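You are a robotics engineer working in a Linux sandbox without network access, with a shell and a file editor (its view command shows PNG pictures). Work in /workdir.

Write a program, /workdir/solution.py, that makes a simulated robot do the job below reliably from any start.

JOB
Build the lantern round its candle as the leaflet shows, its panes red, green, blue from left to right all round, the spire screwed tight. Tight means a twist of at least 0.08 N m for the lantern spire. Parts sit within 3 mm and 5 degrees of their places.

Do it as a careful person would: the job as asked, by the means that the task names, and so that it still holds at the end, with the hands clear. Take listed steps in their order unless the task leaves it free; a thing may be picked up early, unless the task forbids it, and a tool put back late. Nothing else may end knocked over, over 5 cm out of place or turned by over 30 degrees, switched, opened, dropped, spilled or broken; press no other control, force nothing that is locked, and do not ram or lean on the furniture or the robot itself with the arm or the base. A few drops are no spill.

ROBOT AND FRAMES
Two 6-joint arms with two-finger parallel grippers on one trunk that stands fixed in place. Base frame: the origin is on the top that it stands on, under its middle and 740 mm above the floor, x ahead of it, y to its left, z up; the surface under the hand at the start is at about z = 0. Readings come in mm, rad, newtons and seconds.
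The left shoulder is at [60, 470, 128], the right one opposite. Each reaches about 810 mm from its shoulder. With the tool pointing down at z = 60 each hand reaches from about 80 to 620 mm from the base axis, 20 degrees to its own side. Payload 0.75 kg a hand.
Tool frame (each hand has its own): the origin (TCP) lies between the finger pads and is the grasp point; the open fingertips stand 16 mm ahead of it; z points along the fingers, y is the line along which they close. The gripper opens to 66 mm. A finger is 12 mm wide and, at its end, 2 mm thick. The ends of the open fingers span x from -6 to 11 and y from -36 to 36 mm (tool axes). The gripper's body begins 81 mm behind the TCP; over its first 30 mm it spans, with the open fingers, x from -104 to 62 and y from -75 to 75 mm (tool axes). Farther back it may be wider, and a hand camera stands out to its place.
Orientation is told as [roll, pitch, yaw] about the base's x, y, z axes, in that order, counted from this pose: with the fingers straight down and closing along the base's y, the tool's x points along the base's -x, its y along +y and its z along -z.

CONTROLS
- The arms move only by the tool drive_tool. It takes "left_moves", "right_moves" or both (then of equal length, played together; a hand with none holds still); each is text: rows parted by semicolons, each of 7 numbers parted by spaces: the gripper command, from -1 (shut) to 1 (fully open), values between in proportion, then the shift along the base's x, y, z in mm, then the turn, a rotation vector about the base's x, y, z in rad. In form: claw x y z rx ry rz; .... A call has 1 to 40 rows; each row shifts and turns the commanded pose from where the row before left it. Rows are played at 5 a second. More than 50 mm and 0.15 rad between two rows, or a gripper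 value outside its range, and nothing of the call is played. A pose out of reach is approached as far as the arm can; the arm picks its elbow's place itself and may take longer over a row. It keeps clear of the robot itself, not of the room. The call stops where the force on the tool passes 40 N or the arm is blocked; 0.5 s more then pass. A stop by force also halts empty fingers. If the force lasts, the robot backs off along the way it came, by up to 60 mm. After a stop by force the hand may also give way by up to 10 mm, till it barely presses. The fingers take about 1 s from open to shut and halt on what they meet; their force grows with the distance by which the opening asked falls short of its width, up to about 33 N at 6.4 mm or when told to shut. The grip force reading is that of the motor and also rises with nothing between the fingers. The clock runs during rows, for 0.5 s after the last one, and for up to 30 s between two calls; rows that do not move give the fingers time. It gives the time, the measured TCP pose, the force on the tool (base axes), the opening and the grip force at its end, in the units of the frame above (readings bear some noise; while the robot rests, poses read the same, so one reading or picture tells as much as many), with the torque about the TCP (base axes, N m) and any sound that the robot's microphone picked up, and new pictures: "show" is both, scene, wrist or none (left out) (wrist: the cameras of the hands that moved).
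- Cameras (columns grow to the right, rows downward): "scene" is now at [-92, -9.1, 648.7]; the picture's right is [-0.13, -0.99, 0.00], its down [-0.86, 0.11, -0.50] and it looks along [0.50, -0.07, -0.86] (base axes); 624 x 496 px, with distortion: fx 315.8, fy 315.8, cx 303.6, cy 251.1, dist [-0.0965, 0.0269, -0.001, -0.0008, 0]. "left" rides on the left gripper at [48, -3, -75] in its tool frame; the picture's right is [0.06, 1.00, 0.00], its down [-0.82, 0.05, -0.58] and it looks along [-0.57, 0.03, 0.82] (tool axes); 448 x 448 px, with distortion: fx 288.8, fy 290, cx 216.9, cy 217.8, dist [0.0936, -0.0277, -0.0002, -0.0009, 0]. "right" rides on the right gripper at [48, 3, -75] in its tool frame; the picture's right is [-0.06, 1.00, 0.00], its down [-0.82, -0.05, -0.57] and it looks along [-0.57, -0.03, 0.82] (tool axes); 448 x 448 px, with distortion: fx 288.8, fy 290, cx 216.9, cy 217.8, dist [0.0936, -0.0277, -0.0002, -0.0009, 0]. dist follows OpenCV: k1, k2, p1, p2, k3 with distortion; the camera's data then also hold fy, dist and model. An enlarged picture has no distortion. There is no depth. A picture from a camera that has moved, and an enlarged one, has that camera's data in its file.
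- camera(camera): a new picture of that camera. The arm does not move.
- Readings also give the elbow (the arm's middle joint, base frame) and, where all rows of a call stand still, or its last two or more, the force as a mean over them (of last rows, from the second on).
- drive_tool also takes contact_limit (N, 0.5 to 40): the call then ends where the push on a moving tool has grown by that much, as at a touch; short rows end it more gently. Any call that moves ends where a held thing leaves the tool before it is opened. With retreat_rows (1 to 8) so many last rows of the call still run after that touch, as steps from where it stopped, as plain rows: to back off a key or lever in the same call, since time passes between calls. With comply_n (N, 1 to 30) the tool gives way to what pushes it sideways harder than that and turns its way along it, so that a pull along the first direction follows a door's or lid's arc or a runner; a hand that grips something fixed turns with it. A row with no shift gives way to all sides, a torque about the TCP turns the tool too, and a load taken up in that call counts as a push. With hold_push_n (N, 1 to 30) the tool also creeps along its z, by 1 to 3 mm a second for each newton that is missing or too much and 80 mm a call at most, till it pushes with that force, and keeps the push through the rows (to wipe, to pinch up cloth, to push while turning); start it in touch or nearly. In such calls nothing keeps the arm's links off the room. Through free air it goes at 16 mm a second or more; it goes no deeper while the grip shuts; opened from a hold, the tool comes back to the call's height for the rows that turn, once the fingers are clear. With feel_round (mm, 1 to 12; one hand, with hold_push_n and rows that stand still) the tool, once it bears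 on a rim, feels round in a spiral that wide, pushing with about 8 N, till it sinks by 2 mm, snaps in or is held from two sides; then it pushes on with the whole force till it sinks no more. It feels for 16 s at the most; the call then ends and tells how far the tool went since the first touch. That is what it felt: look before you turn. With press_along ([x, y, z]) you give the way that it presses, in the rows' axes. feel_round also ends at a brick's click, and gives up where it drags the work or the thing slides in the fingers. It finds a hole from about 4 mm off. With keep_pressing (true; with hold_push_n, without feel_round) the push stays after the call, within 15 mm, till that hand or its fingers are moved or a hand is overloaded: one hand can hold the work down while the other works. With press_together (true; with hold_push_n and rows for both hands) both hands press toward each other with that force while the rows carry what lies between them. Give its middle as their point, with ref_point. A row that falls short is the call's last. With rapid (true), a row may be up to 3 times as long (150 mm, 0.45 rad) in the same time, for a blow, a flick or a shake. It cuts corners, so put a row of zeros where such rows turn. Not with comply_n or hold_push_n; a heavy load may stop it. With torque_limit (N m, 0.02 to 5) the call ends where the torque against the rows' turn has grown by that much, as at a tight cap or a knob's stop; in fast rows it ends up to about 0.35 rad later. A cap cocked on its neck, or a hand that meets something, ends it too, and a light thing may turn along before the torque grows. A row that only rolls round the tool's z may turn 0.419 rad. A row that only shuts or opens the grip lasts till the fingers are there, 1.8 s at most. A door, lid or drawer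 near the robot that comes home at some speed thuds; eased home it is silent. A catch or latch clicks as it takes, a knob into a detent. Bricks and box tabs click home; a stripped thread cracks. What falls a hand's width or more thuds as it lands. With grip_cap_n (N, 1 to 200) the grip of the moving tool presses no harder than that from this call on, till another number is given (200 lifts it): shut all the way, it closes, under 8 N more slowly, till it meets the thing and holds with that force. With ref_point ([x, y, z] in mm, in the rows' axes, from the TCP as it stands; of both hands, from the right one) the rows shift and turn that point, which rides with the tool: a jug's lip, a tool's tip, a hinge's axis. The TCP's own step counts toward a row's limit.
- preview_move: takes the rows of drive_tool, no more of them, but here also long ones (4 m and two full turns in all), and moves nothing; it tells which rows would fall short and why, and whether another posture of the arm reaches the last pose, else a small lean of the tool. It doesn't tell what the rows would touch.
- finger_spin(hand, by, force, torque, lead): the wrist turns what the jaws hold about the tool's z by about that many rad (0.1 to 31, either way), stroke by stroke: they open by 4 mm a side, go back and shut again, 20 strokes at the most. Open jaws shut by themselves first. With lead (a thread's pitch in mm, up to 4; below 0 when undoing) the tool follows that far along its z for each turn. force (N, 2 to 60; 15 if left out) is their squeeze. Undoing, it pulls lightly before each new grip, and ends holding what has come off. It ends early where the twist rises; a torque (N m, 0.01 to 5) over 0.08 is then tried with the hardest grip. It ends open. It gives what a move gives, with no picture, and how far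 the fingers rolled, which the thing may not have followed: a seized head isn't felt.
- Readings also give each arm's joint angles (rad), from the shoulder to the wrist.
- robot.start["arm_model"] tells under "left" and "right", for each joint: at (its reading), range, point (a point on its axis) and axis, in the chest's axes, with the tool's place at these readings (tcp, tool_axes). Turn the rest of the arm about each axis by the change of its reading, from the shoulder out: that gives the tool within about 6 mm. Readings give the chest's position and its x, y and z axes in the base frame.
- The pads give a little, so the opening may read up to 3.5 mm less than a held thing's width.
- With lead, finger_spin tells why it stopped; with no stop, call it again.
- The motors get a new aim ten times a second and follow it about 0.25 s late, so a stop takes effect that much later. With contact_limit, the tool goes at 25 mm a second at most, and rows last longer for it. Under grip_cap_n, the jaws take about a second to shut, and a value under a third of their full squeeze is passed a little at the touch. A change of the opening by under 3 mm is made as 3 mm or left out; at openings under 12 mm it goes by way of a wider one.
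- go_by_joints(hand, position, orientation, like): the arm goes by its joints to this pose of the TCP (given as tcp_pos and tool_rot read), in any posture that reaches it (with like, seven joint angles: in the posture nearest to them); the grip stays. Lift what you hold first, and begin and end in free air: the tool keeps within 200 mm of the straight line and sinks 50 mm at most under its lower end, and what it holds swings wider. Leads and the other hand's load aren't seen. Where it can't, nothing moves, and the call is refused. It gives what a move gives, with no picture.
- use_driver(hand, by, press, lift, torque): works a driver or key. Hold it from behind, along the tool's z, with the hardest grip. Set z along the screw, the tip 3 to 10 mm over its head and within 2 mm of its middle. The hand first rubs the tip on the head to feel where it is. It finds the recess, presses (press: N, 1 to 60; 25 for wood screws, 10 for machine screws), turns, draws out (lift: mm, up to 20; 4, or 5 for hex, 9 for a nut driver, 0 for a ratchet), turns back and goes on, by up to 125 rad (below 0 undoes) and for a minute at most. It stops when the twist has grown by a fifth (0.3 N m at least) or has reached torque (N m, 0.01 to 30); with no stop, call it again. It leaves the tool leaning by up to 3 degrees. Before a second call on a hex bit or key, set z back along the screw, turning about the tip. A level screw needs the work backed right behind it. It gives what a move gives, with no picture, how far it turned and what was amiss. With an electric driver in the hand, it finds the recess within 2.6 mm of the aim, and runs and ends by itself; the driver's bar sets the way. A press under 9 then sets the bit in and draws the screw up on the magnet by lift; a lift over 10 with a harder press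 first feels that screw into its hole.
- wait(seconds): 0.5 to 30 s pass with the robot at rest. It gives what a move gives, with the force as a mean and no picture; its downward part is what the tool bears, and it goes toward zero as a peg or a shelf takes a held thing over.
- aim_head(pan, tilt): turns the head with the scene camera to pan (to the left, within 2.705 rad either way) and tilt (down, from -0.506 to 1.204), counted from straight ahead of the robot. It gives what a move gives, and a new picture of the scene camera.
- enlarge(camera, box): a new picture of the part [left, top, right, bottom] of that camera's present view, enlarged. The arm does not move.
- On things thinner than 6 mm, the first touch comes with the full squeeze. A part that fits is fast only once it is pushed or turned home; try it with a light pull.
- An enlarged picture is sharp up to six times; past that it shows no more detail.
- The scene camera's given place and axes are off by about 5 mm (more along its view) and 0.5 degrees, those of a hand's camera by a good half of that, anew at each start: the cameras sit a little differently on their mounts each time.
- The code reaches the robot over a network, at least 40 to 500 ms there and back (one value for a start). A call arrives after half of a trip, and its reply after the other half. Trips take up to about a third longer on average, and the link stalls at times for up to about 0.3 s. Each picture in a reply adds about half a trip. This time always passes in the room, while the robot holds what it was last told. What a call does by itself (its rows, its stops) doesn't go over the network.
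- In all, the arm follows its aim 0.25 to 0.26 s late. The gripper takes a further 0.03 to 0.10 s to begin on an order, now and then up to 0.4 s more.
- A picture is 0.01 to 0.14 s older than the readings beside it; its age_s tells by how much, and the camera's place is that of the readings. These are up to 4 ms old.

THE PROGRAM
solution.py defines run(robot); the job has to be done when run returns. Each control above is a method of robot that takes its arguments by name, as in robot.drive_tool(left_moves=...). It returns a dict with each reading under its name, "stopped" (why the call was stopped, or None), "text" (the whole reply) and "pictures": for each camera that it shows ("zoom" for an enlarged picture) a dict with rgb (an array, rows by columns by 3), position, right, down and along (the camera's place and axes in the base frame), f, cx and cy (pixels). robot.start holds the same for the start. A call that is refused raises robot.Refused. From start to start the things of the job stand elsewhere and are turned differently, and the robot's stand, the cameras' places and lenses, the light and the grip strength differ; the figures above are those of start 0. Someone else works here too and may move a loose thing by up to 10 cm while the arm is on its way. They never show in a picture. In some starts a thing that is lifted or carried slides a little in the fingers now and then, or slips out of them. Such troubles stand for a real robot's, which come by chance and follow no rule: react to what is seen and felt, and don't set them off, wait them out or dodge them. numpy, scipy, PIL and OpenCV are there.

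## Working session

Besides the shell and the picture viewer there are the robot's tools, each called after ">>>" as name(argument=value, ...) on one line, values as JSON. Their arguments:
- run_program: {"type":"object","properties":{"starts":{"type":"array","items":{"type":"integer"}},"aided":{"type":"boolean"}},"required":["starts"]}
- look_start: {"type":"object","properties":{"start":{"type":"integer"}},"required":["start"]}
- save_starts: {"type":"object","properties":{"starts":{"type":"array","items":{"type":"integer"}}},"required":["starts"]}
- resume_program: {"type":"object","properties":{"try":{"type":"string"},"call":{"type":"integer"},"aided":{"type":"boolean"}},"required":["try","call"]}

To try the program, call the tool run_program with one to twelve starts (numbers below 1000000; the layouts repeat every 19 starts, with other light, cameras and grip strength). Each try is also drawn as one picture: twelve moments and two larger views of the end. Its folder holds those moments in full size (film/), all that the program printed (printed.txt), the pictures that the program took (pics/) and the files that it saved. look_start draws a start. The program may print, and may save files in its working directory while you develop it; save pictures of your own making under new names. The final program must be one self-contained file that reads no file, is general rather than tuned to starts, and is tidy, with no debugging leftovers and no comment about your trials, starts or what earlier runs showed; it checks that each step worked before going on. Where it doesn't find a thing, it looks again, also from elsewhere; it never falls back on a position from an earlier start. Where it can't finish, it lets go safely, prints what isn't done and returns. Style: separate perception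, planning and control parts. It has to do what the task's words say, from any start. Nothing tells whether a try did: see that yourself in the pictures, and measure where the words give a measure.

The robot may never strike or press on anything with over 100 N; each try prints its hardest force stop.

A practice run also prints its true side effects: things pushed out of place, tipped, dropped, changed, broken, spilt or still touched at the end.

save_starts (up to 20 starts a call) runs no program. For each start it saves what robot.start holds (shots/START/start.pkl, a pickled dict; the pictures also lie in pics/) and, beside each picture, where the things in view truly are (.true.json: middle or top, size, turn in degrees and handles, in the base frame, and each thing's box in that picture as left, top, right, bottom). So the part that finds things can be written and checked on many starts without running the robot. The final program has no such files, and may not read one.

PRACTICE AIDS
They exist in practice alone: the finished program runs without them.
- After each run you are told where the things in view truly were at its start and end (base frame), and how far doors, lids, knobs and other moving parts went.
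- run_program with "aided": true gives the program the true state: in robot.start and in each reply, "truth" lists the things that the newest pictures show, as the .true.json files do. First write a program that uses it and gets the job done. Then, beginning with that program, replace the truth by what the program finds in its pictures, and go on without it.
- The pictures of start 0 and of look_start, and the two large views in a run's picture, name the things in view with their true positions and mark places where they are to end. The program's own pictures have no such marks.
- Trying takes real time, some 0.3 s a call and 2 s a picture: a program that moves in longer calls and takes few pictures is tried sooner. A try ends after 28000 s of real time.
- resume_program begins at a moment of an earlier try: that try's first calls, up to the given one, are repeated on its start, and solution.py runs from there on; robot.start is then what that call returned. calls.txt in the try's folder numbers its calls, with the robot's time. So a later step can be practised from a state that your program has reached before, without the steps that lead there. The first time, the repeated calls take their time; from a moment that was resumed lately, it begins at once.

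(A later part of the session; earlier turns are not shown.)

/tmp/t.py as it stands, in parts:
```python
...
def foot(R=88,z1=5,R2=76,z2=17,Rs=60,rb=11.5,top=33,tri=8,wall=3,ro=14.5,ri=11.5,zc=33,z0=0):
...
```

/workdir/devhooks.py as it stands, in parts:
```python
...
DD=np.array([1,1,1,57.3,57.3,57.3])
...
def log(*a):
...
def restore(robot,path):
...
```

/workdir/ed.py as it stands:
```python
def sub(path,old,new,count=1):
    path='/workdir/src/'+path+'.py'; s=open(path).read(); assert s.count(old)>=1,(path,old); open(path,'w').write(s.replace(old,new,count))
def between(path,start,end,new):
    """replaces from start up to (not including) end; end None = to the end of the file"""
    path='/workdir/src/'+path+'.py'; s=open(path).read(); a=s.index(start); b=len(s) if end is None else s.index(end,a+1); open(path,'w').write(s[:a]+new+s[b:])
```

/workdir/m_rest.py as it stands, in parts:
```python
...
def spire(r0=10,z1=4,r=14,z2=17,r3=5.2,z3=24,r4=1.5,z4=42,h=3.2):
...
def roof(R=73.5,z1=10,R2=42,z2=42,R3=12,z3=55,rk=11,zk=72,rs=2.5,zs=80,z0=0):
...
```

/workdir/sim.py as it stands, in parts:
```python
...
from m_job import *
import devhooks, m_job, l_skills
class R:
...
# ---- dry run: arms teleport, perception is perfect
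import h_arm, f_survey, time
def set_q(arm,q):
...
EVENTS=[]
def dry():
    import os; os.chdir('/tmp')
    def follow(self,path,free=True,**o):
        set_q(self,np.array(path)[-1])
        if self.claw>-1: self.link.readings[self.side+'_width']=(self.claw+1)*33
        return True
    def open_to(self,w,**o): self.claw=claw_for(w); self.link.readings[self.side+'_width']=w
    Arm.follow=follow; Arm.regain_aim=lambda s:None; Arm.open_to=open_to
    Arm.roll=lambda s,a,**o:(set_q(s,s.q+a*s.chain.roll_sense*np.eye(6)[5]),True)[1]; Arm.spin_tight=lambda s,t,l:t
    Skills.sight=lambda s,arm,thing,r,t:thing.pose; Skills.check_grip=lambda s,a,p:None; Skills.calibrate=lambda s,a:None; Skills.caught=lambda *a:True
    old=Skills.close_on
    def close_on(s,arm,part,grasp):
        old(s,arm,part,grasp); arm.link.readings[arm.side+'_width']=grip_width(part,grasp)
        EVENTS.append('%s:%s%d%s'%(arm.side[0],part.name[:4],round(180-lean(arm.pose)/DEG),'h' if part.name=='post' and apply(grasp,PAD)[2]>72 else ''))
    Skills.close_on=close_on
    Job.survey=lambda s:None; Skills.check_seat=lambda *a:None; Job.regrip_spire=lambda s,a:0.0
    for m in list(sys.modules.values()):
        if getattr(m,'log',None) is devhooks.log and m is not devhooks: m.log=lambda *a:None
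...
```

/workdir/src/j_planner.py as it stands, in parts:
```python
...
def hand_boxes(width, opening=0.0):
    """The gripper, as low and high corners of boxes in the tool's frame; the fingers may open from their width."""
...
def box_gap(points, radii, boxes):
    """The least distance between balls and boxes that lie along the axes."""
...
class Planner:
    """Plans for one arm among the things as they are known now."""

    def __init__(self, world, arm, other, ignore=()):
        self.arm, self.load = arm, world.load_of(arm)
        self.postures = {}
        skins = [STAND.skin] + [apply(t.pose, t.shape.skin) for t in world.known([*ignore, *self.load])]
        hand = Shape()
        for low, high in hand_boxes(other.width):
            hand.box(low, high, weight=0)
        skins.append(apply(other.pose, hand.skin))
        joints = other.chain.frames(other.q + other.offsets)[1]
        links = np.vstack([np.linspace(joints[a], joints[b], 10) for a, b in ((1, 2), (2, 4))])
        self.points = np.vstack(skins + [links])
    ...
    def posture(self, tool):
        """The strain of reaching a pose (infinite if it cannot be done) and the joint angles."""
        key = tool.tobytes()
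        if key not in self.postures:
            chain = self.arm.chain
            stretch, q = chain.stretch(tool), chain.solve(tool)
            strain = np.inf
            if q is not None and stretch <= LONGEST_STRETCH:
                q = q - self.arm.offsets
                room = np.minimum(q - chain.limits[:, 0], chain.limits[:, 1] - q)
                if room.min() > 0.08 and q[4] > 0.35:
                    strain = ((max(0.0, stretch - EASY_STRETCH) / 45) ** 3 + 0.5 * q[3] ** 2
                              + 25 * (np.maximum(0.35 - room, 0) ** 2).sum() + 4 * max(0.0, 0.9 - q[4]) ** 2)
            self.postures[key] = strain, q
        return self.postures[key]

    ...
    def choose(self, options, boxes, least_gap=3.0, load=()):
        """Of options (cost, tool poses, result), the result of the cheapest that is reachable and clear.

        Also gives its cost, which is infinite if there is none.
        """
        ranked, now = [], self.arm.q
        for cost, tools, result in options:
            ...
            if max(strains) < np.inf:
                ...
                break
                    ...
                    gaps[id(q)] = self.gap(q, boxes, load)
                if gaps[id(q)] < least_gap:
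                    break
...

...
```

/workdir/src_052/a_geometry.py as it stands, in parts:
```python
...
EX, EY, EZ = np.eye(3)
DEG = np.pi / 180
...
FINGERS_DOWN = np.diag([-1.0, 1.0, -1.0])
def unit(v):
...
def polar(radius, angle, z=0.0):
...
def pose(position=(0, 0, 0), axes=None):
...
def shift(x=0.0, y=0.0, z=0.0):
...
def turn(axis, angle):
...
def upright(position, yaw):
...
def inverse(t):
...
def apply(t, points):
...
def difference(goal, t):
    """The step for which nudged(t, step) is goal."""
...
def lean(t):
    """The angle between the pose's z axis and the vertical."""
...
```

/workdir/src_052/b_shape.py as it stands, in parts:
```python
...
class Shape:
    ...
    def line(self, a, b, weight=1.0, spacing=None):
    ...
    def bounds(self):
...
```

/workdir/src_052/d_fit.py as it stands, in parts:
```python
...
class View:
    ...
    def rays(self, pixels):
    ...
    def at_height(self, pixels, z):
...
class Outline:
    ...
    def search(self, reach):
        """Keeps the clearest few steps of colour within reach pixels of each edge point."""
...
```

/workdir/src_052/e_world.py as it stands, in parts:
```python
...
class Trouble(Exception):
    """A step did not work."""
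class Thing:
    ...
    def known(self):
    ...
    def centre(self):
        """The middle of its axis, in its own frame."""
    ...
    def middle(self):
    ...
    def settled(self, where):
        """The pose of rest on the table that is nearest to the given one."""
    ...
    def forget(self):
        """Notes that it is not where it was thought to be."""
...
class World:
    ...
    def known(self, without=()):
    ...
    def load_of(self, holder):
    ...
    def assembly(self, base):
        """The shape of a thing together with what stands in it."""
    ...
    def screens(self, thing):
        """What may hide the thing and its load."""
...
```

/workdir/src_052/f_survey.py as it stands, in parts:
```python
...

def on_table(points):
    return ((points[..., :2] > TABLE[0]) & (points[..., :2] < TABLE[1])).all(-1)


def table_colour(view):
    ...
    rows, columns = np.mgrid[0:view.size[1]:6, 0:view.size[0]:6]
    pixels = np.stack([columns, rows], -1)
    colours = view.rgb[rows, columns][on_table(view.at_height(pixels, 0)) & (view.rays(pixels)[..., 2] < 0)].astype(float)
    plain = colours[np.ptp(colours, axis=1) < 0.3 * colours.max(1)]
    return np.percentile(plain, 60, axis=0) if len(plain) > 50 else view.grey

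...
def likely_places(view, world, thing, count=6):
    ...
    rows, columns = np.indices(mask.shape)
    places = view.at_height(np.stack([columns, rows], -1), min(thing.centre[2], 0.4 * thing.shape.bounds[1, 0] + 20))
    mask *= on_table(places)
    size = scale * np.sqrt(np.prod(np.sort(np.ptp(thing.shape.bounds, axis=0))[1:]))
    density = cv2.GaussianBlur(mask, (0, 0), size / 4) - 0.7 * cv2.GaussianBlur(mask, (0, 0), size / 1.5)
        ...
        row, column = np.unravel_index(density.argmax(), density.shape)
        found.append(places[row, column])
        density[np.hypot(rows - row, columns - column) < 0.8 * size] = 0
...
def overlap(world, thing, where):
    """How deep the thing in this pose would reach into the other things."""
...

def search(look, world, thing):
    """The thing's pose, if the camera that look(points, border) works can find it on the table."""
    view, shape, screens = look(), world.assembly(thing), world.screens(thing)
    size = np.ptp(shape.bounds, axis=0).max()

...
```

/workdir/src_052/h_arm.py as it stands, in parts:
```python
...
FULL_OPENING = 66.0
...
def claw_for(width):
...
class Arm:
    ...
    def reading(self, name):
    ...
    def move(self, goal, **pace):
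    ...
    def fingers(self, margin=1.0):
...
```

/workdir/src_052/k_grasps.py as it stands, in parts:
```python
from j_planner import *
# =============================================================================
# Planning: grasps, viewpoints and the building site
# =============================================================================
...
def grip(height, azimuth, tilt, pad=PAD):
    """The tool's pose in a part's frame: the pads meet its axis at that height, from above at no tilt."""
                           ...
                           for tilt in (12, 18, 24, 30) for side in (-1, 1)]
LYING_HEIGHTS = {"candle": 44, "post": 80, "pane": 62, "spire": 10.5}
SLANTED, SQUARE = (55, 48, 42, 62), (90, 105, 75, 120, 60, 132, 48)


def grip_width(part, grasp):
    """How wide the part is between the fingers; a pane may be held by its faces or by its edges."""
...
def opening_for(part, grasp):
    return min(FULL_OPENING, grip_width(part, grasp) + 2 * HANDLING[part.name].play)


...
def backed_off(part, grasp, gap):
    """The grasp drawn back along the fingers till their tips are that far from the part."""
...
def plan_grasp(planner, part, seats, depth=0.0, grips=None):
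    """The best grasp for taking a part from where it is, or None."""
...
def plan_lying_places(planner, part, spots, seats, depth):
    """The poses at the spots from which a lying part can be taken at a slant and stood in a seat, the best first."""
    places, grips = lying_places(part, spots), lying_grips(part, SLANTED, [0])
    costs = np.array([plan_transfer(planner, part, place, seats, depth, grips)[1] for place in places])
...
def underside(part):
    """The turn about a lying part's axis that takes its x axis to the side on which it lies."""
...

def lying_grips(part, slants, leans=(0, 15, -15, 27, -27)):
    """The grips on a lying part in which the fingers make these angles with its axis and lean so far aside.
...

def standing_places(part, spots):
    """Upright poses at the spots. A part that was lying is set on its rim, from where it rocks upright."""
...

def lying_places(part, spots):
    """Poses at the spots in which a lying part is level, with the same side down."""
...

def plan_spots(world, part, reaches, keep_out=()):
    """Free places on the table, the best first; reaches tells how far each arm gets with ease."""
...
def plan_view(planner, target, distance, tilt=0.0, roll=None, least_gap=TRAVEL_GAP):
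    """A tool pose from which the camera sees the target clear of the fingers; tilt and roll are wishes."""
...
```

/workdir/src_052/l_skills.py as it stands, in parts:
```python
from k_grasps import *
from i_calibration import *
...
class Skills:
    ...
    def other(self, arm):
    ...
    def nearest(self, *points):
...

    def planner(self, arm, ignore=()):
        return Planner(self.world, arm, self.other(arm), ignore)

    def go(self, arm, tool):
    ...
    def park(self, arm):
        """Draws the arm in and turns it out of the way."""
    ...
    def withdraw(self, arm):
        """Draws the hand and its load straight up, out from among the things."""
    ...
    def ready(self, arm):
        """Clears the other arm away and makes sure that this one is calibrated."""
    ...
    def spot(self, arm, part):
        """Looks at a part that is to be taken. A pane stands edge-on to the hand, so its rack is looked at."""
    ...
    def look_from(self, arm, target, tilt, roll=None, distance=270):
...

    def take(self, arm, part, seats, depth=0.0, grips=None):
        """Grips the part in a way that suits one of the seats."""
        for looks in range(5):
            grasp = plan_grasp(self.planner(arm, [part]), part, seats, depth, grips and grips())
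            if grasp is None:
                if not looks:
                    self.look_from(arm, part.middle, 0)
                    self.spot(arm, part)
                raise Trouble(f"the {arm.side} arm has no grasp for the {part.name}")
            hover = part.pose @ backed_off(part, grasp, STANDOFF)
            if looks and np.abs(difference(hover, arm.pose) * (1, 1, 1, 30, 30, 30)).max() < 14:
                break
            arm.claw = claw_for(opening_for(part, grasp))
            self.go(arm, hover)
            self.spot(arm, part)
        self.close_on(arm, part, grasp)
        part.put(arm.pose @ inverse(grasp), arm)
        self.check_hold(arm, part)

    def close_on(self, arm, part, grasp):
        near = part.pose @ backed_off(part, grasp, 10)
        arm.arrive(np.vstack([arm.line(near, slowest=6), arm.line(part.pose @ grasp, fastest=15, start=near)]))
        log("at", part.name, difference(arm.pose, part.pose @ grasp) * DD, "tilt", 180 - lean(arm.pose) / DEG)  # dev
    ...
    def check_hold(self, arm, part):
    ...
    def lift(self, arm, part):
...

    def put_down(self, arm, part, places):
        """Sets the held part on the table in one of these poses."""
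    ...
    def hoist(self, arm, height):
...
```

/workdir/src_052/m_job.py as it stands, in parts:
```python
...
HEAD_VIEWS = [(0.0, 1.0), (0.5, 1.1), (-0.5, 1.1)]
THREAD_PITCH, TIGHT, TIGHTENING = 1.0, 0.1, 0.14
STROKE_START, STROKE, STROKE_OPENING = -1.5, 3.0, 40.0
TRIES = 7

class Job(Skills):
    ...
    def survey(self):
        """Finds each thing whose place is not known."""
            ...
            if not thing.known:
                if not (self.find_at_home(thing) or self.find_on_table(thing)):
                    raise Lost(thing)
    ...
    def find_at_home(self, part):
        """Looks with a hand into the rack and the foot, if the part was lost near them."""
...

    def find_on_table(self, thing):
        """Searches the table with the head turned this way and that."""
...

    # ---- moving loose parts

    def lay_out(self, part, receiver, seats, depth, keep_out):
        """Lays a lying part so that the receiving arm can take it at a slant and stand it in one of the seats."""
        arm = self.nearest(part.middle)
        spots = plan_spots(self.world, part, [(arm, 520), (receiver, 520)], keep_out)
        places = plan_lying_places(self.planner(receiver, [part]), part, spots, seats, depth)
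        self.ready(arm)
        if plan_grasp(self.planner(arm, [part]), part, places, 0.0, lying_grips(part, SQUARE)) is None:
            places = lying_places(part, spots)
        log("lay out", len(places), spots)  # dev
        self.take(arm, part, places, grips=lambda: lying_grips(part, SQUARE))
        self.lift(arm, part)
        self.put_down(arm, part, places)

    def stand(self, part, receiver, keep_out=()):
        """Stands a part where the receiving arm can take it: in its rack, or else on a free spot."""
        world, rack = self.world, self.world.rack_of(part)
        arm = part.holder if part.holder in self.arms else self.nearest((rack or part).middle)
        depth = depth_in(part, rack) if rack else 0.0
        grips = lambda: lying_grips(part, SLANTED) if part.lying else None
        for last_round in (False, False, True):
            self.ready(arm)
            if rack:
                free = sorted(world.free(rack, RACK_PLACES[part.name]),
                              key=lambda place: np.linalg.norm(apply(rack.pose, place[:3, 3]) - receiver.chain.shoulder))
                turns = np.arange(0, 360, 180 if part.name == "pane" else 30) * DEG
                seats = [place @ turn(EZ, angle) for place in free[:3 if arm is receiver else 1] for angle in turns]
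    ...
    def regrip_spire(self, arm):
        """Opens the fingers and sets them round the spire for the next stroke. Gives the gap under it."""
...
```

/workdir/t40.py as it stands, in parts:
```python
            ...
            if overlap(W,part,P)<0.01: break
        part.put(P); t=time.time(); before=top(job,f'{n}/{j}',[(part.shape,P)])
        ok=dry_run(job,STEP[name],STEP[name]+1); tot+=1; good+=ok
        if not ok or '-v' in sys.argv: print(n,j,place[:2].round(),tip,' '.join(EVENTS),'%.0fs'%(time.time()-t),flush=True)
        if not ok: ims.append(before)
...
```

```bash
cd /workdir && cat > /tmp/e.py <<'EOF'
from ed import *
sub('k_grasps','''LYING_HEIGHTS = {"candle": 44, "post": 80, "pane": 62, "spire": 10.5}
SLANTED, SQUARE = (55, 48, 42, 62), (90, 105, 75, 120, 60, 132, 48)
''','''LYING_HEIGHTS = {"candle": [44, 30, 14], "post": [80, 56, 30, 100], "pane": [62, 40, 16, 84], "spire": [10.5]}
LYING_PLAY, LEANS = 6.0, (0, 15, -15, 27, -27)
PUSH = 55.0
''')
sub('k_grasps','''    return min(FULL_OPENING, grip_width(part, grasp) + 2 * HANDLING[part.name].play)
''','''    play = LYING_PLAY if part.lying else HANDLING[part.name].play
    return min(FULL_OPENING, grip_width(part, grasp) + 2 * play)
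''')
sub('k_grasps','lying_grips(part, SLANTED, [0])','slanted_grips(part, [0])')
between('k_grasps','def lying_grips(','def standing_places(','''def lying_grips(part, heights, slants, leans):
    """The grips on a lying part in which the fingers make these angles with its axis and lean so far aside.

    They are drawn back till the fingertips reach just to its underside.
    """
    floor = apply(inverse(underside(part)), part.shape.corners)[:, 0].max()
    grips = []
    for (order, height), (rank, slant) in product(enumerate(heights), enumerate(slants)):
        for aside, (azimuth, sign) in product([0] if part.name == "pane" else leans, ((0, 1), (np.pi, -1))):
            grasp = grip(height, azimuth + aside * DEG, sign * slant * DEG)
            half = opening_for(part, underside(part) @ grasp) / 2 + 2
            tips = np.vstack([FINGER_END + side * half * EY for side in (-1, 1)])
            back = max(0.0, apply(grasp, tips)[:, 0].max() - floor)
            if back < 5 or not aside:
                grips.append((order + 0.3 * rank + abs(aside) / 12, underside(part) @ shift(x=-back) @ grasp))
    return grips


def slanted_grips(part, leans=LEANS):
    """The grips in which a lying part can be stood up."""
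    return lying_grips(part, LYING_HEIGHTS[part.name][:1], (55, 48, 42, 62), leans)


def carrying_grips(part):
    """The grips in which a lying part can be laid somewhere else."""
    slants = lean(part.pose) / DEG + np.array([0, -15, 15, -30, 30, -42, 42])
    return lying_grips(part, LYING_HEIGHTS[part.name], slants, LEANS)


''')
between('k_grasps','def lying_places(','def plan_spots(','''def lying_places(part, spots, level=True):
    """Poses at the spots in which a lying part has the same side down, and is level or as steep as it is now."""
    laid = turn(EY, np.pi / 2 if level else lean(part.pose)) @ inverse(underside(part)) @ pose(-part.centre)
    return [part.settled(upright((*spot, 0), yaw) @ laid) for spot in spots for yaw in np.arange(12) * np.pi / 6]


def plan_push(world, planner, part):
    """The poses in which shut fingers hover, begin and end a push that takes a lying part into the open; or None."""
    skin, sunk = apply(part.pose, part.shape.skin), overlap(world, part, part.pose)
    leanings = [np.eye(4)] + [turn(polar(1, azimuth), tilt * DEG) for tilt in (20, 38) for azimuth in np.arange(8) * np.pi / 4]
    hands = [leaning @ turn(EZ, roll) @ pose(axes=FINGERS_DOWN) @ pose(-FINGER_END.mean(0))
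             for leaning in leanings for roll in np.arange(4) * np.pi / 2]
    options = []
    for yaw in np.arange(24) * np.pi / 12:
        way, frame = polar(PUSH, yaw), upright((*part.middle[:2], min(4.0, 0.6 * part.middle[2])), yaw)
        if max(overlap(world, part, pose(done * way) @ part.pose) for done in (0.25, 0.5, 0.75, 1)) < sunk + 2:
            room = planner.tree.query(skin + way)[0].min()
            reach = np.linalg.norm(part.middle + way - planner.arm.chain.shoulder)
            cost = (max(0.0, 45 - room) / 10) ** 2 + (max(0.0, reach - 480) / 50) ** 2
            rear = apply(inverse(frame), skin)[:, 0].min()
            for hand, behind in product(hands, (12, 22)):
                tools = [frame @ shift(rear + x, 0, z) @ hand for x, z in ((-behind, 45), (-behind, 0), (PUSH - 5, 0))]
                if box_gap(apply(inverse(tools[1]), skin), 0, hand_boxes(0)) > 0:
                    options.append((cost + (1 + hand[2, 2]) * 5, tools, tools))
    return planner.choose(options, hand_boxes(0), least_gap=1.0)[0]


''')
sub('k_grasps','from j_planner import *\n','from j_planner import *\nfrom itertools import product\n')
sub('l_skills','''    def put_down(self''','''    def push(self, arm, part, tools):
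        """Pushes a part over the table with shut fingers. Where it ends is not known."""
        hover, start, end = tools
        arm.claw = claw_for(0)
        self.go(arm, hover)
        arm.follow(arm.line(start, fastest=10), free=False)
        arm.follow(arm.line(end, fastest=5), free=False)
        log("pushed", difference(arm.pose, end) * DD, arm.reading("force"))  # dev
        part.forget()
        self.hoist(arm, 45)

    def put_down(self''')
between('m_job','    def lay_out(','    def stand(','''    def lay_out(self, part, receiver, seats, depth, keep_out):
        """Lays a lying part so that the receiving arm can take it at a slant, or at least brings it into the open."""
        near = self.nearest(part.middle)
        self.ready(near)
        self.look_from(near, part.middle, 0)
        self.spot(near, part)
        for arm in (near, self.other(near)):
            self.ready(arm)
            spots = plan_spots(self.world, part, [(arm, 520), (receiver, 520)], keep_out)
            suitable = plan_lying_places(self.planner(receiver, [part]), part, spots, seats, depth)
            for places in (suitable, lying_places(part, spots), lying_places(part, spots, level=False)):
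                if plan_grasp(self.planner(arm, [part]), part, places, 0.0, carrying_grips(part)) is not None:
                    log("lay out", arm.side, len(places), spots)  # dev
                    self.take(arm, part, places, grips=lambda: carrying_grips(part))
                    self.lift(arm, part)
                    return self.put_down(arm, part, places)
        for arm in (near, self.other(near)):
            self.ready(arm)
            tools = plan_push(self.world, self.planner(arm, [part]), part)
            if tools is not None:
                self.push(arm, part, tools)
                return self.survey()
        raise Trouble(f"neither hand can get at the {part.name}")

''')
sub('m_job','grips = lambda: lying_grips(part, SLANTED) if part.lying else None','grips = lambda: slanted_grips(part) if part.lying else None')
sub('m_job','for last_round in (False, False, True):','for last_round in (False, False, False, True):')
EOF
python /tmp/e.py; grep -n "def polar" -A6 src/a_geometry.py; grep -n "def turn(" -A4 src/a_geometry.py
python - <<'EOF'
s=open('/workdir/sim.py').read()
s=s.replace("    Job.survey=lambda s:None;","""    def push(s,arm,part,tools):
        s.go(arm,tools[0]); arm.move(tools[1]); arm.move(tools[2]); d=unit((tools[2]-tools[1])[:3,3]); s.hoist(arm,45)
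        part.put(pose(d*PUSH)@part.pose); EVENTS.append(arm.side[0]+':PUSH')
    Skills.push=push
    Job.survey=lambda s:None;""")
open('/workdir/sim.py','w').write(s)
s=open('/workdir/t40.py').read()
s=s.replace("        part.put(P);","""        if j%2:
            d=polar(2,rng.random()*6.28)
            for k in range(75):
                if overlap(W,part,pose(d)@P)>0.01: break
                P=pose(d)@P
            place=apply(P,part.centre)
        part.put(P);""").replace("if not ok or '-v'","if not ok or 'PUSH' in ' '.join(EVENTS) or '-v'")
open('/workdir/t40.py','w').write(s)
EOF
(time timeout 570 python t40.py spire 0 19 4) > /tmp/o1 2>&1 & (time timeout 570 python t40.py post 0 19 2) > /tmp/o2 2>&1; wait; cut -c1-150 /tmp/o1 /tmp/o2
```

```text
28:def polar(radius, angle, z=0.0):
29-    return np.stack(np.broadcast_arrays(radius * np.cos(angle), radius * np.sin(angle), z), -1)
30-
31-
32-def rotation(vector):
33-    return cv2.Rodrigues(np.asarray(vector, float))[0]
34-
52:def turn(axis, angle):
53-    return pose(axes=rotation(np.asarray(axis, float) * angle))
54-
55-
56-def upright(position, yaw):
0 1 [197.  65.] 116.6 l:PUSH l:spir30 l:spir0 l:spir28 r:spir0 35s
1 0 [268.  12.] 90 l:PUSH r:spir30 l:spir35 r:spir0 23s
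1 1 [264.  15.] 90 l:PUSH r:spir15 r:spir0 l:spir35 r:spir0 27s
2 1 [145. -49.] 90 r:PUSH r:spir15 r:spir35 l:spir0 21s
3 0 [70. 31.] 90 !!! screw the spire tight: neither hand can get at the spire 10s
5 3 [143. -64.] 90 r:PUSH r:spir31 r:spir35 r:spir0 27s
6 3 [247.  42.] 116.6 l:PUSH l:spir33 l:spir35 r:spir0 22s
7 1 [134.  60.] 90 l:PUSH l:spir21 l:spir35 r:spir0 27s
7 3 [230.  52.] 90 l:PUSH l:spir15 l:spir35 r:spir0 22s

real	9m30.014s
user	8m36.277s
sys	0m48.624s
0 1 [166.  69.] 90 l:PUSH l:post35h l:post0 13s
1 1 [88. 17.] 90 l:PUSH r:PUSH l:PUSH !!! set post 4 in its socket: the left arm has no grasp for the post 38s
10 1 [430. 251.] 90 !!! set post 4 in its socket: neither hand can get at the post 12s
11 1 [381. -14.] 90 r:PUSH r:post0h l:post35h l:post0 17s
post 36 of 38

real	5m4.213s
user	4m57.298s
sys	0m1.470s
```

```bash
cd /workdir && cat > solution.py <<'EOF'
import sys; sys.path[:0]=['/workdir','/workdir/src']
from m_job import *
def run(robot):
    job=restore(robot,'/workdir/runs/052_start239/ck/15.pkl'); job.link.readings.update(robot.start)
    for a in job.arms: a.aim=None
    job.world.spire.forget(); job.arms[1].open_to(30); job.withdraw(job.arms[1]); job.run()
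    arm=job.nearest(job.world.roof.middle); spire=job.world.spire
    grasp=plan_grasp(job.planner(arm,[spire]),spire,[spire.pose]); arm.claw=claw_for(44); job.go(arm,spire.pose@backed_off(spire,grasp,15)); job.regrip_spire(arm)
    for tq in (0.08,0.08,0.1,0.2):
        r=robot.finger_spin(hand=arm.side,by=-0.6,torque=tq); print(tq,r['stopped'],r['fingers rolled'],r['strokes']); job.link.readings.update(r); arm.aim=None; print(job.regrip_spire(arm))
EOF
```

```text
(no output)
```

>>> resume_program(try="052_start239", call=367)

```text
start 239: the program crashed; ended at 1130 s after 98 calls; force stops 0; side effects: none; picture: runs/053_start239/film.png
truly, at the start (base frame, mm): lantern foot middle [195.0, -107.0, 17.0], turned -5.0 degrees; candle stub middle [348.0, 355.0, 30.0], turned -104.0 degrees; lantern post middle [348.0, 149.0, 66.0], turned 5.0 degrees; lantern post middle [353.0, 89.0, 66.0], turned 5.0 degrees; lantern post middle [359.0, 29.0, 66.0], turned 5.0 degrees; lantern post middle [407.0, 155.0, 66.0], turned 5.0 degrees; lantern post middle [413.0, 95.0, 66.0], turned 5.0 degrees; lantern post middle [419.0, 35.0, 66.0], turned 5.0 degrees; red pane middle [297.0, -398.0, 57.0], turned -88.0 degrees; green pane middle [370.0, -477.0, 57.0], turned -88.0 degrees; blue pane middle [294.0, -316.0, 57.0], turned -88.0 degrees; red pane middle [364.0, -313.0, 57.0], turned -88.0 degrees; green pane middle [300.0, -480.0, 57.0], turned -88.0 degrees; blue pane middle [367.0, -395.0, 57.0], turned -88.0 degrees; lantern roof middle [522.0, -295.0, 40.0], turned -152.0 degrees; lantern spire middle [193.0, 103.0, 14.0], turned -53.0 degrees
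truly, at the end (base frame, mm): lantern foot middle [183.0, -33.0, 17.0], turned 4.0 degrees; candle stub middle [183.0, -34.0, 46.0], turned -69.0 degrees; lantern post middle [179.0, 26.0, 73.0], turned -26.0 degrees; lantern post middle [129.0, -7.0, 73.0], turned -87.0 degrees; lantern post middle [132.0, -66.0, 73.0], turned -26.0 degrees; green pane middle [154.0, 10.0, 80.0], turned -147.0 degrees; blue pane middle [131.0, -36.0, 80.0], turned 93.0 degrees; lantern roof middle [183.0, -34.0, 160.0], turned -116.0 degrees; lantern spire middle [269.0, -118.0, 13.0], turned 77.0 degrees; pane block middle [331.0, -396.0, 14.0], turned -88.0 degrees
Trouble: the right arm has no grasp for the spire.
Trouble: the right arm has no grasp for the spire.
Trouble: the right arm has no grasp for the spire.
Trouble: the right arm was held up (stopped in row 6 (right hand): the held thing left the tool; the commanded pose is now the measured one).
Trouble: the spire is not where it was.
Trouble: the spire is not where it was.
Trouble: the spire is not where it was.
Not done: screw the spire tight; centre the roof
Traceback (most recent call last):
  File "solution.py", line 8, in run
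    grasp=plan_grasp(job.planner(arm,[spire]),spire,[spire.pose]); arm.claw=claw_for(44); job.go(arm,spire.pose@backed_off(spire,grasp,15)); job.regrip_spire(arm)
  File "/workdir/src/k_grasps.py", line 86, in plan_grasp
    return plan_transfer(planner, part, part.pose, seats, depth, grips or HANDLING[part.name].grips)[0]
           ~~~~~~~~~~~~~^^^^^^^^^^^^^^^^^^^^^^^^^^^^^^^^^^^^^^^^^^^^^^^^^^^^^^^^^^^^^^^^^^^^^^^^^^^^
  File "/workdir/src/k_grasps.py", line 74, in plan_transfer
    opening = opening_for(part, grasp)
  File "/workdir/src/k_grasps.py", line 50, in opening_for
    play = LYING_PLAY if part.lying else HANDLING[part.name].play
                         ^^^^^^^^^^
  File "/workdir/src/e_world.py", line 48, in lying
    return lean(self.pose) > 45 * DEG
           ~~~~^^^^^^^^^^^
  File "/workdir/src/a_geometry.py", line 84, in lean
    return float(np.arccos(np.clip(t[2, 2], -1, 1)))
                                   ~^^^^^^
TypeError: 'NoneType' object is not subscriptable
```

```bash
cd /workdir && cut -c1-175 runs/053_start239/log.txt | head -70
```

```text
 871.2 c361 == find the parts
 878.9 c365 [1] search spire [0.68 0.63 0.44 0.61 0.57 0.48] sup 0.94 n 0 
 878.9 c365 found spire [426.78 -20.41  10.79] 115.87 
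 878.9 c365 CHECKPOINT 0 call 365
 878.9 c365 == bring the foot within reach of both hands
 878.9 c365 CHECKPOINT 1 call 365
 878.9 c365 == set the candle in its cup
 878.9 c365 CHECKPOINT 2 call 365
 878.9 c365 == set post 1 in its socket
 878.9 c365 CHECKPOINT 3 call 365
 878.9 c365 == set post 2 in its socket
 878.9 c365 CHECKPOINT 4 call 365
 878.9 c365 == set post 3 in its socket
 878.9 c365 CHECKPOINT 5 call 365
 878.9 c365 == set post 4 in its socket
 878.9 c365 CHECKPOINT 6 call 365
 878.9 c365 == set post 5 in its socket
 878.9 c365 CHECKPOINT 7 call 365
 878.9 c365 == set post 6 in its socket
 878.9 c365 CHECKPOINT 8 call 365
 878.9 c365 == slide in pane 1 (red)
 878.9 c365 CHECKPOINT 9 call 365
 878.9 c365 == slide in pane 2 (green)
 878.9 c365 CHECKPOINT 10 call 365
 878.9 c365 == slide in pane 3 (blue)
 878.9 c365 CHECKPOINT 11 call 365
 878.9 c365 == slide in pane 4 (red)
 878.9 c365 CHECKPOINT 12 call 365
 878.9 c365 == slide in pane 5 (green)
 878.9 c365 CHECKPOINT 13 call 365
 878.9 c365 == slide in pane 6 (blue)
 878.9 c365 CHECKPOINT 14 call 365
 878.9 c365 == put the roof on
 878.9 c365 CHECKPOINT 15 call 365
 878.9 c365 == screw the spire tight
 891.7 c368 [2] spire sup 0.97 n 314 [-11.16   6.63  -0.46   2.07   1.12  -0.14]
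 891.7 c368 lay out right 36 [array([395., -75.]), array([350., -75.]), array([ 395., -120.])]
 903.1 c371 [3] spire sup 0.91 n 298 [-0.2   0.6   0.97  0.18  0.13  0.46]
 903.1 c371 TROUBLE the right arm has no grasp for the spire
 903.1 c371   from take < lay_out < stand < fetch < fit_spire
 908.6 c374 == screw the spire tight
 916.4 c377 [4] spire sup 0.99 n 307 [ 0.67 -0.86 -1.12  1.34  1.03 -1.49]
 916.4 c377 lay out right 14 [array([395., -75.]), array([350., -75.]), array([ 395., -120.])]
 927.4 c380 [5] spire sup 0.91 n 278 [-0.35  0.62  1.09  1.91  0.71 -0.87]
 927.4 c380 TROUBLE the right arm has no grasp for the spire
 927.4 c380   from take < lay_out < stand < fetch < fit_spire
 931.7 c382 == screw the spire tight
 939.2 c385 [6] spire sup 0.99 n 306 [ 0.36 -0.09 -0.74  1.39  1.39 -0.93]
 939.2 c385 lay out right 36 [array([395., -75.]), array([350., -75.]), array([ 395., -120.])]
 950.4 c388 [7] spire sup 0.91 n 298 [-1.12  0.62  0.23  1.65  1.16 -0.81]
 960.6 c391 [8] spire sup 0.95 n 255 [ 0.77 -0.35 -0.37 -1.74 -1.11  0.71]
 970.5 c394 [9] spire sup 0.88 n 292 [-0.46 -0.03  0.63  0.25  0.03  0.46]
 970.5 c394 TROUBLE the right arm has no grasp for the spire
 970.5 c394   from take < lay_out < stand < fetch < fit_spire
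 975.3 c396 == screw the spire tight
 983.3 c399 [10] spire sup 0.98 n 304 [ 1.04  0.22 -1.22 -0.08 -0.12 -0.28]
 983.3 c399 lay out right 36 [array([395., -75.]), array([350., -75.]), array([ 395., -120.])]
 997.5 c402 [11] spire sup 0.93 n 284 [-1.08 -0.13  0.88  0.04  0.    0.08]
1001.7 c403 at spire [-1.02 -0.61 -0.94 -0.19  0.06 -0.17] tilt 29.85
1003.3 c404 width 27.80
1008.9 c407 STOPPED drive_tool stopped in row 6 (right hand): the held thing left the tool; the commanded pose is now the measured one
1011.5 c407 TROUBLE the right arm was held up (stopped in row 6 (right hand): the held thing left the tool; the commanded pose is now the measured one)
1011.5 c407   from arrive < swing < go < put_down < lay_out < stand < fetch < fit_spire
1026.2 c414 [12] search spire [0.62 0.55 0.6  0.66 0.61 0.65] sup 0.42 n 0 
1026.2 c415 [13] search spire [0.62 0.55 0.6  0.66 0.61 0.65] sup 0.42 n 0 
1026.2 c416 [14] search spire [0.62 0.55 0.6  0.66 0.61 0.65] sup 0.29 n 0 
1026.2 c417 [15] search spire [0.62 0.55 0.6  0.66 0.61 0.65] sup 0.13 n 0 
1039.2 c419 [16] search spire [0.55 0.33 0.52 0.55 0.6  0.46] sup 0.16 n 0 
1039.2 c420 [17] search spire [0.55 0.33 0.52 0.55 0.6  0.46] sup 0.27 n 0 
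1039.2 c421 [18] search spire [0.55 0.33 0.52 0.55 0.6  0.46] sup 0.27 n 0 
```

```bash
cd /workdir && ls runs/053_start239/pics | tail -42 | grep scene | grep png | head -3; python - <<'EOF'
import cv2,glob,numpy as np
f=[x for x in sorted(glob.glob('/workdir/runs/053_start239/pics/*scene.png'))][-3:]
ims=[cv2.imread(x) for x in f]; print(f)
cv2.imwrite('/workdir/view/a.png',np.hstack([ims[0],ims[2]]))
EOF
```

```text
500_scene.png
506_scene.png
511_scene.png
['/workdir/runs/053_start239/pics/506_scene.png', '/workdir/runs/053_start239/pics/511_scene.png', '/workdir/runs/053_start239/pics/516_scene.png']
```

View /workdir/view/a.png

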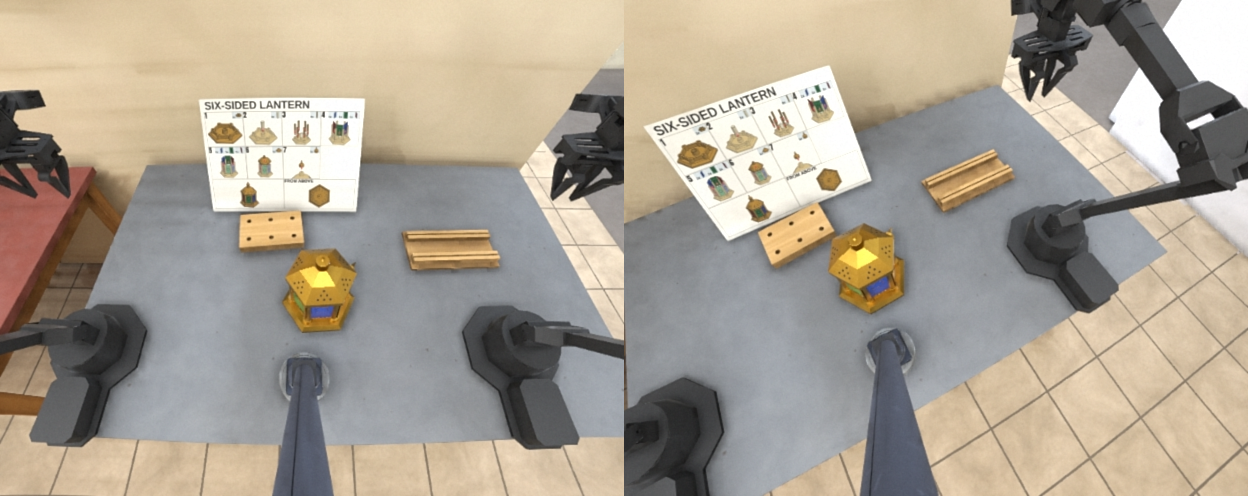

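```bash
cd /workdir && cat > /tmp/e.py <<'EOF'
from ed import *
sub('j_planner','''    """Plans for one arm among the things as they are known now."""

    def __init__(self, world, arm, other, ignore=()):
        self.arm, self.load = arm, world.load_of(arm)
''','''    """Plans for one arm among the things as they are known now; slack is taken off the usual margins."""

    def __init__(self, world, arm, other, ignore=(), slack=0.0):
        self.arm, self.load, self.slack = arm, world.load_of(arm), slack
''')
sub('j_planner','stretch <= LONGEST_STRETCH:','stretch <= LONGEST_STRETCH + self.slack / 2:')
sub('j_planner','if room.min() > 0.08 and q[4] > 0.35:','if min(room.min() - 0.08, q[4] - 0.35) > -self.slack / 100:')
sub('j_planner','if gaps[id(q)] < least_gap:','if gaps[id(q)] < least_gap - self.slack:')
sub('l_skills','''    def planner(self, arm, ignore=()):
        return Planner(self.world, arm, self.other(arm), ignore)''','''    def planner(self, arm, ignore=(), slack=0.0):
        return Planner(self.world, arm, self.other(arm), ignore, slack)''')
between('l_skills','    def take(','    def close_on(','''    def take(self, arm, part, seats, depth=0.0, grips=None):
        """Grips the part in a way that suits one of the seats. Once it is seen from close by, less room will do."""
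        for looks in range(5):
            plans = (plan_grasp(self.planner(arm, [part], slack), part, seats, depth, grips and grips())
                     for slack in ((0.0, 2.5) if looks else (0.0,)))
            grasp = next((plan for plan in plans if plan is not None), None)
            if grasp is None:
                if not looks:
                    self.look_from(arm, part.middle, 0)
                    self.spot(arm, part)
                raise Trouble(f"the {arm.side} arm has no grasp for the {part.name}")
            hover = part.pose @ backed_off(part, grasp, STANDOFF)
            if looks and np.abs(difference(hover, arm.pose) * (1, 1, 1, 30, 30, 30)).max() < 14:
                break
            arm.claw = claw_for(opening_for(part, grasp))
            self.go(arm, hover)
            self.spot(arm, part)
        self.close_on(arm, part, grasp)
        part.put(arm.pose @ inverse(grasp), arm)
        self.check_hold(arm, part)

''')
sub('f_survey','''def search(look, world, thing):''','''def search(look, world, thing, fingers=()):''')
sub('f_survey','''world.assembly(thing), world.screens(thing)
    size''','''world.assembly(thing), [*world.screens(thing), *fingers]
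    size''')
sub('m_job','if not (self.find_at_home(thing) or self.find_on_table(thing)):','if not (self.find_at_home(thing) or self.find_by_head(thing) or self.find_by_hand(thing)):')
sub('m_job','def find_on_table(','def find_by_head(')
sub('m_job','''    # ---- moving loose parts
''','''    def find_by_hand(self, thing):
        """Searches with the hands' cameras, which see behind things: first where the thing was last."""
        if not self.world.leaflet.known:
            return False
        for target in [*(miss * (1, 1, 0) for miss in thing.misses[-1:]), *HAND_VIEWS]:
            arm = self.nearest(target)
            self.park(self.other(arm))
            arm.open_to(FULL_OPENING)
            tool = plan_view(self.planner(arm), target, 330, least_gap=45)
            if tool is not None:
                self.go(arm, tool)
                where = search(arm.look, self.world, thing, [arm.fingers()])
                if where is not None:
                    thing.put(thing.settled(where))
                    return True
        return False

    # ---- moving loose parts
''')
sub('m_job','''THREAD_PITCH, TIGHT''','''HAND_VIEWS = np.array([(330, -60, 0), (330, 60, 0), (400, 280, 0), (400, -300, 0), (100, 160, 0), (100, -160, 0)])
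THREAD_PITCH, TIGHT''')
sub('m_job','TRIES = 7','TRIES = 10')
EOF
python /tmp/e.py; sed -n 1,60p src/d_fit.py
```

```text
from b_shape import *
# =============================================================================
# Perception: fitting a model to the edges in pictures
# =============================================================================


LINEAR_LIGHT = ((np.arange(256) / 255) ** 2.2).astype(np.float32)
FAINT_EDGE, CLEAR_EDGE = 0.02, 0.08
USUAL_GREY = np.full(3, 115.0)


class View:
    """A picture without distortion, the pose of its camera in some frame, and the table's colour in it."""

    def __init__(self, picture, camera=None, grey=USUAL_GREY):
        rgb = np.ascontiguousarray(picture["rgb"])
        self.f, self.cx, self.cy = picture["f"], picture["cx"], picture["cy"]
        if picture.get("dist") is not None:
            lens = np.array([[self.f, 0, self.cx], [0, picture["fy"], self.cy], [0, 0, 1]])
            plain = np.array([[self.f, 0, self.cx], [0, self.f, self.cy], [0, 0, 1]])
            maps = cv2.initUndistortRectifyMap(lens, np.asarray(picture["dist"], float), None, plain,
                                               rgb.shape[1::-1], cv2.CV_32FC1)
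            rgb = cv2.remap(rgb, *maps, cv2.INTER_CUBIC, borderMode=cv2.BORDER_REPLICATE)
        self.rgb = rgb
        self.size = np.array(rgb.shape[1::-1])
        self.grey, self.gain = grey, float(USUAL_GREY.mean() / grey.mean())
        self.light = cv2.GaussianBlur(LINEAR_LIGHT[rgb], (0, 0), 0.7) * self.gain ** 2.2
        self.place(reported_camera(picture) if camera is None else camera)

    def place(self, camera):
        self.camera = camera
        self.eye = camera[:3, 3]

    def project(self, points):
        local = (np.asarray(points, float) - self.eye) @ self.camera[:3, :3]
        return local[..., :2] / np.maximum(local[..., 2:], 1.0) * self.f + (self.cx, self.cy)

    def rays(self, pixels):
        flat = (np.asarray(pixels, float) - (self.cx, self.cy)) / self.f
        return unit(np.concatenate([flat, np.ones_like(flat[..., :1])], -1)) @ self.camera[:3, :3].T

    def at_height(self, pixels, z):
        rays = self.rays(pixels)
        return self.eye + rays * (z - self.eye[2]) / rays[..., 2:]

    def contains(self, pixels, border=3):
        return ((pixels >= border) & (pixels <= self.size - 1 - border)).all(-1)

    def sample(self, pixels):
        pixels = pixels.astype(np.float32)
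        return cv2.remap(self.light, pixels[..., 0], pixels[..., 1], cv2.INTER_LINEAR,
                         borderMode=cv2.BORDER_REPLICATE)


def reported_camera(picture):
    axes = np.array([picture["right"], picture["down"], picture["along"]], float).T
    return pose(picture["position"], Rotation.from_matrix(axes).as_matrix())


def frame(lens, camera, points, border):
```

```bash
cd /workdir && cat > /tmp/e.py <<'EOF'
from ed import *
sub('m_job','''        if not self.world.leaflet.known:
            return False
        for target''','''        if not (self.world.leaflet.known and self.world.foot.known):
            return False
        for target''')
sub('m_job','''            self.park(self.other(arm))
            arm.open_to(FULL_OPENING)
            tool''','''            self.ready(arm)
            arm.open_to(FULL_OPENING)
            tool''')
sub('f_survey','''def on_table(points):
    return ((points[..., :2] > TABLE[0]) & (points[..., :2] < TABLE[1])).all(-1)
''','''def on_table(view, pixels, height=0.0):
    """Which pixels look at the table, or at that height over it."""
    places = view.at_height(pixels, height)[..., :2]
    return ((places > TABLE[0]) & (places < TABLE[1])).all(-1) & (view.rays(pixels)[..., 2] < 0)
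''')
sub('f_survey','''    pixels = np.stack([columns, rows], -1)
    colours = view.rgb[rows, columns][on_table(view.at_height(pixels, 0)) & (view.rays(pixels)[..., 2] < 0)].astype(float)
''','''    colours = view.rgb[rows, columns][on_table(view, np.stack([columns, rows], -1))].astype(float)
''')
sub('f_survey','''    places = view.at_height(np.stack([columns, rows], -1), min(thing.centre[2], 0.4 * thing.shape.bounds[1, 0] + 20))
    mask *= on_table(places)
''','''    height = min(thing.centre[2], 0.4 * thing.shape.bounds[1, 0] + 20)
    mask *= on_table(view, np.stack([columns, rows], -1), height)
''')
sub('f_survey','found.append(places[row, column])','found.append(view.at_height((column, row), height))')
EOF
python /tmp/e.py; grep -n "on_table" src/*.py | cut -c1-100; grep -nE "^ *41[3-7]" runs/053_start239/calls.txt | cut -c1-120
cat > res.py <<'EOF'
"""dev: resume helpers"""
import sys; sys.path[:0]=['/workdir','/workdir/src']
from m_job import *
import m_job
def resumed(robot,path):
    job=restore(robot,'/workdir/runs/'+path); job.link.readings.update(robot.start)
    for a in job.arms: a.aim=None
    return job
def quiet():
    m_job.checkpoint=lambda *a:None
def try_undo(job):
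    robot=job.link.robot; arm=job.nearest(job.world.roof.middle); spire=job.world.spire
    if not job.tight: return
    grasp=plan_grasp(job.planner(arm,[spire]),spire,[spire.pose]); arm.claw=claw_for(44); job.go(arm,spire.pose@backed_off(spire,grasp,15)); job.regrip_spire(arm)
    for tq in (0.08,0.08,0.1,0.2):
        r=robot.finger_spin(hand=arm.side,by=-0.6,torque=tq); print(tq,r['stopped'],r['fingers rolled'],r['strokes']); job.link.readings.update(r); arm.aim=None; arm.claw=1.0; print(job.regrip_spire(arm))
EOF
cat > solution.py <<'EOF'
import sys; sys.path[:0]=['/workdir','/workdir/src']
from res import *
def run(robot):
    job=resumed(robot,'052_start239/ck/15.pkl'); quiet()
    job.world.spire.put(job.arms[1].pose); job.world.spire.forget(); job.arms[1].open_to(30); job.withdraw(job.arms[1]); job.run(); try_undo(job)
EOF
```

```text
src/f_survey.py:15:def on_table(view, pixels, height=0.0):
src/f_survey.py:24:    colours = view.rgb[rows, columns][on_table(view, np.stack([columns, rows], -1
src/f_survey.py:57:    mask *= on_table(view, np.stack([columns, rows], -1), height)
413:413 1005.5 s drive_tool
414:414 1008.9 s go_by_joints
415:415 1011.5 s drive_tool
416:416 1013.2 s drive_tool
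417:417 1014.4 s go_by_joints
```

>>> resume_program(try="053_start239", call=415)

```text
start 239: the program ran to its end; ended at 1385 s after 162 calls; force stops 0; side effects: none; picture: runs/054_start239/film.png
truly, at the start (base frame, mm): lantern foot middle [195.0, -107.0, 17.0], turned -5.0 degrees; candle stub middle [348.0, 355.0, 30.0], turned -104.0 degrees; lantern post middle [348.0, 149.0, 66.0], turned 5.0 degrees; lantern post middle [353.0, 89.0, 66.0], turned 5.0 degrees; lantern post middle [359.0, 29.0, 66.0], turned 5.0 degrees; lantern post middle [407.0, 155.0, 66.0], turned 5.0 degrees; lantern post middle [413.0, 95.0, 66.0], turned 5.0 degrees; lantern post middle [419.0, 35.0, 66.0], turned 5.0 degrees; red pane middle [297.0, -398.0, 57.0], turned -88.0 degrees; green pane middle [370.0, -477.0, 57.0], turned -88.0 degrees; blue pane middle [294.0, -316.0, 57.0], turned -88.0 degrees; red pane middle [364.0, -313.0, 57.0], turned -88.0 degrees; green pane middle [300.0, -480.0, 57.0], turned -88.0 degrees; blue pane middle [367.0, -395.0, 57.0], turned -88.0 degrees; lantern roof middle [522.0, -295.0, 40.0], turned -152.0 degrees; lantern spire middle [193.0, 103.0, 14.0], turned -53.0 degrees
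truly, at the end (base frame, mm): lantern foot middle [183.0, -33.0, 17.0], turned 4.0 degrees; lantern post middle [187.0, -93.0, 73.0], turned -85.0 degrees; lantern post middle [178.0, 27.0, 73.0], turned -26.0 degrees; lantern post middle [129.0, -7.0, 73.0], turned -85.0 degrees; lantern post middle [133.0, -67.0, 73.0], turned -25.0 degrees; green pane middle [153.0, 10.0, 80.0], turned -145.0 degrees; blue pane middle [131.0, -37.0, 80.0], turned 94.0 degrees; lantern roof middle [183.0, -33.0, 160.0], turned -115.0 degrees; lantern spire middle [183.0, -33.0, 212.0], turned -176.0 degrees; post block middle [383.0, 92.0, 13.0], turned -84.0 degrees; leaflet middle [563.0, 62.0, 133.0], turned -89.0 degrees; pane block middle [331.0, -396.0, 14.0], turned -88.0 degrees
The lantern is built.
0.08 the twist at the wrist rose to the torque asked for -0.209 2
0.08685995721495487
0.08 the twist at the wrist rose to the torque asked for -0.175 2
0.21120305333349165
0.1 None -0.593 1
0.20044358863262346
0.2 None -0.593 1
0.21244234291481234
```

```bash
cd /workdir; grep -n "finger_spin" runs/054_start239/calls.txt; grep -E "finger_spin|stroke|roof error" runs/054_start239/log.txt | cut -c1-120; cat > solution.py <<'EOF'
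import sys; sys.path[:0]=['/workdir','/workdir/src']
from res import *
def run(robot):
    job=resumed(robot,'052_start239/ck/15.pkl'); quiet(); W=job.world; arm=job.arms[1]
    W.spire.put(W.roof.pose@SPIRE_SEAT,W.roof)
    def spin(by,tq,**k):
        r=robot.finger_spin(hand=arm.side,by=by,torque=tq,**k); job.link.readings.update(r); arm.aim=None; arm.claw=1.0
        print(by,tq,str(r['stopped'])[:70],r['fingers rolled'],r['strokes'],r.get('sound'),'gap %.2f'%job.regrip_spire(arm))
    job.regrip_spire(arm)
    for t,u in ((.14,.14),(.14,.12),(.14,.1),(.2,.18),(.2,.14),(.3,.24),(.45,.3)):
        spin(4.0,t,lead=1.0); spin(-0.8,u)
EOF
```

```text
525:525 1253.3 s finger_spin
532:532 1277.7 s finger_spin
552:552 1330.5 s finger_spin
559:559 1351.9 s finger_spin
565:565 1364.9 s finger_spin
571:571 1377.4 s finger_spin
1175.5 c430   stroke 3.69 26.90 [ 0.16 -0.03  0.04]
1186.9 c436   stroke 3.06 27.80 [0.15 0.   0.03]
1199.7 c443   stroke 2.43 28.60 [-0.09 -0.01  0.  ]
1212.4 c450   stroke 2.10 28.60 [-0.09  0.06 -0.01]
1223.4 c456   stroke 1.77 27.60 [0.   0.06 0.07]
1236.0 c463   stroke 1.36 27.40 [ 0.19 -0.01  0.05]
1253.3 c469 finger_spin 4.00 2 None
1277.7 c476 finger_spin 0.23 2 None
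1292.3 c486 roof error [-0.5  -0.46  0.74  0.52 -0.31 -2.25]
```

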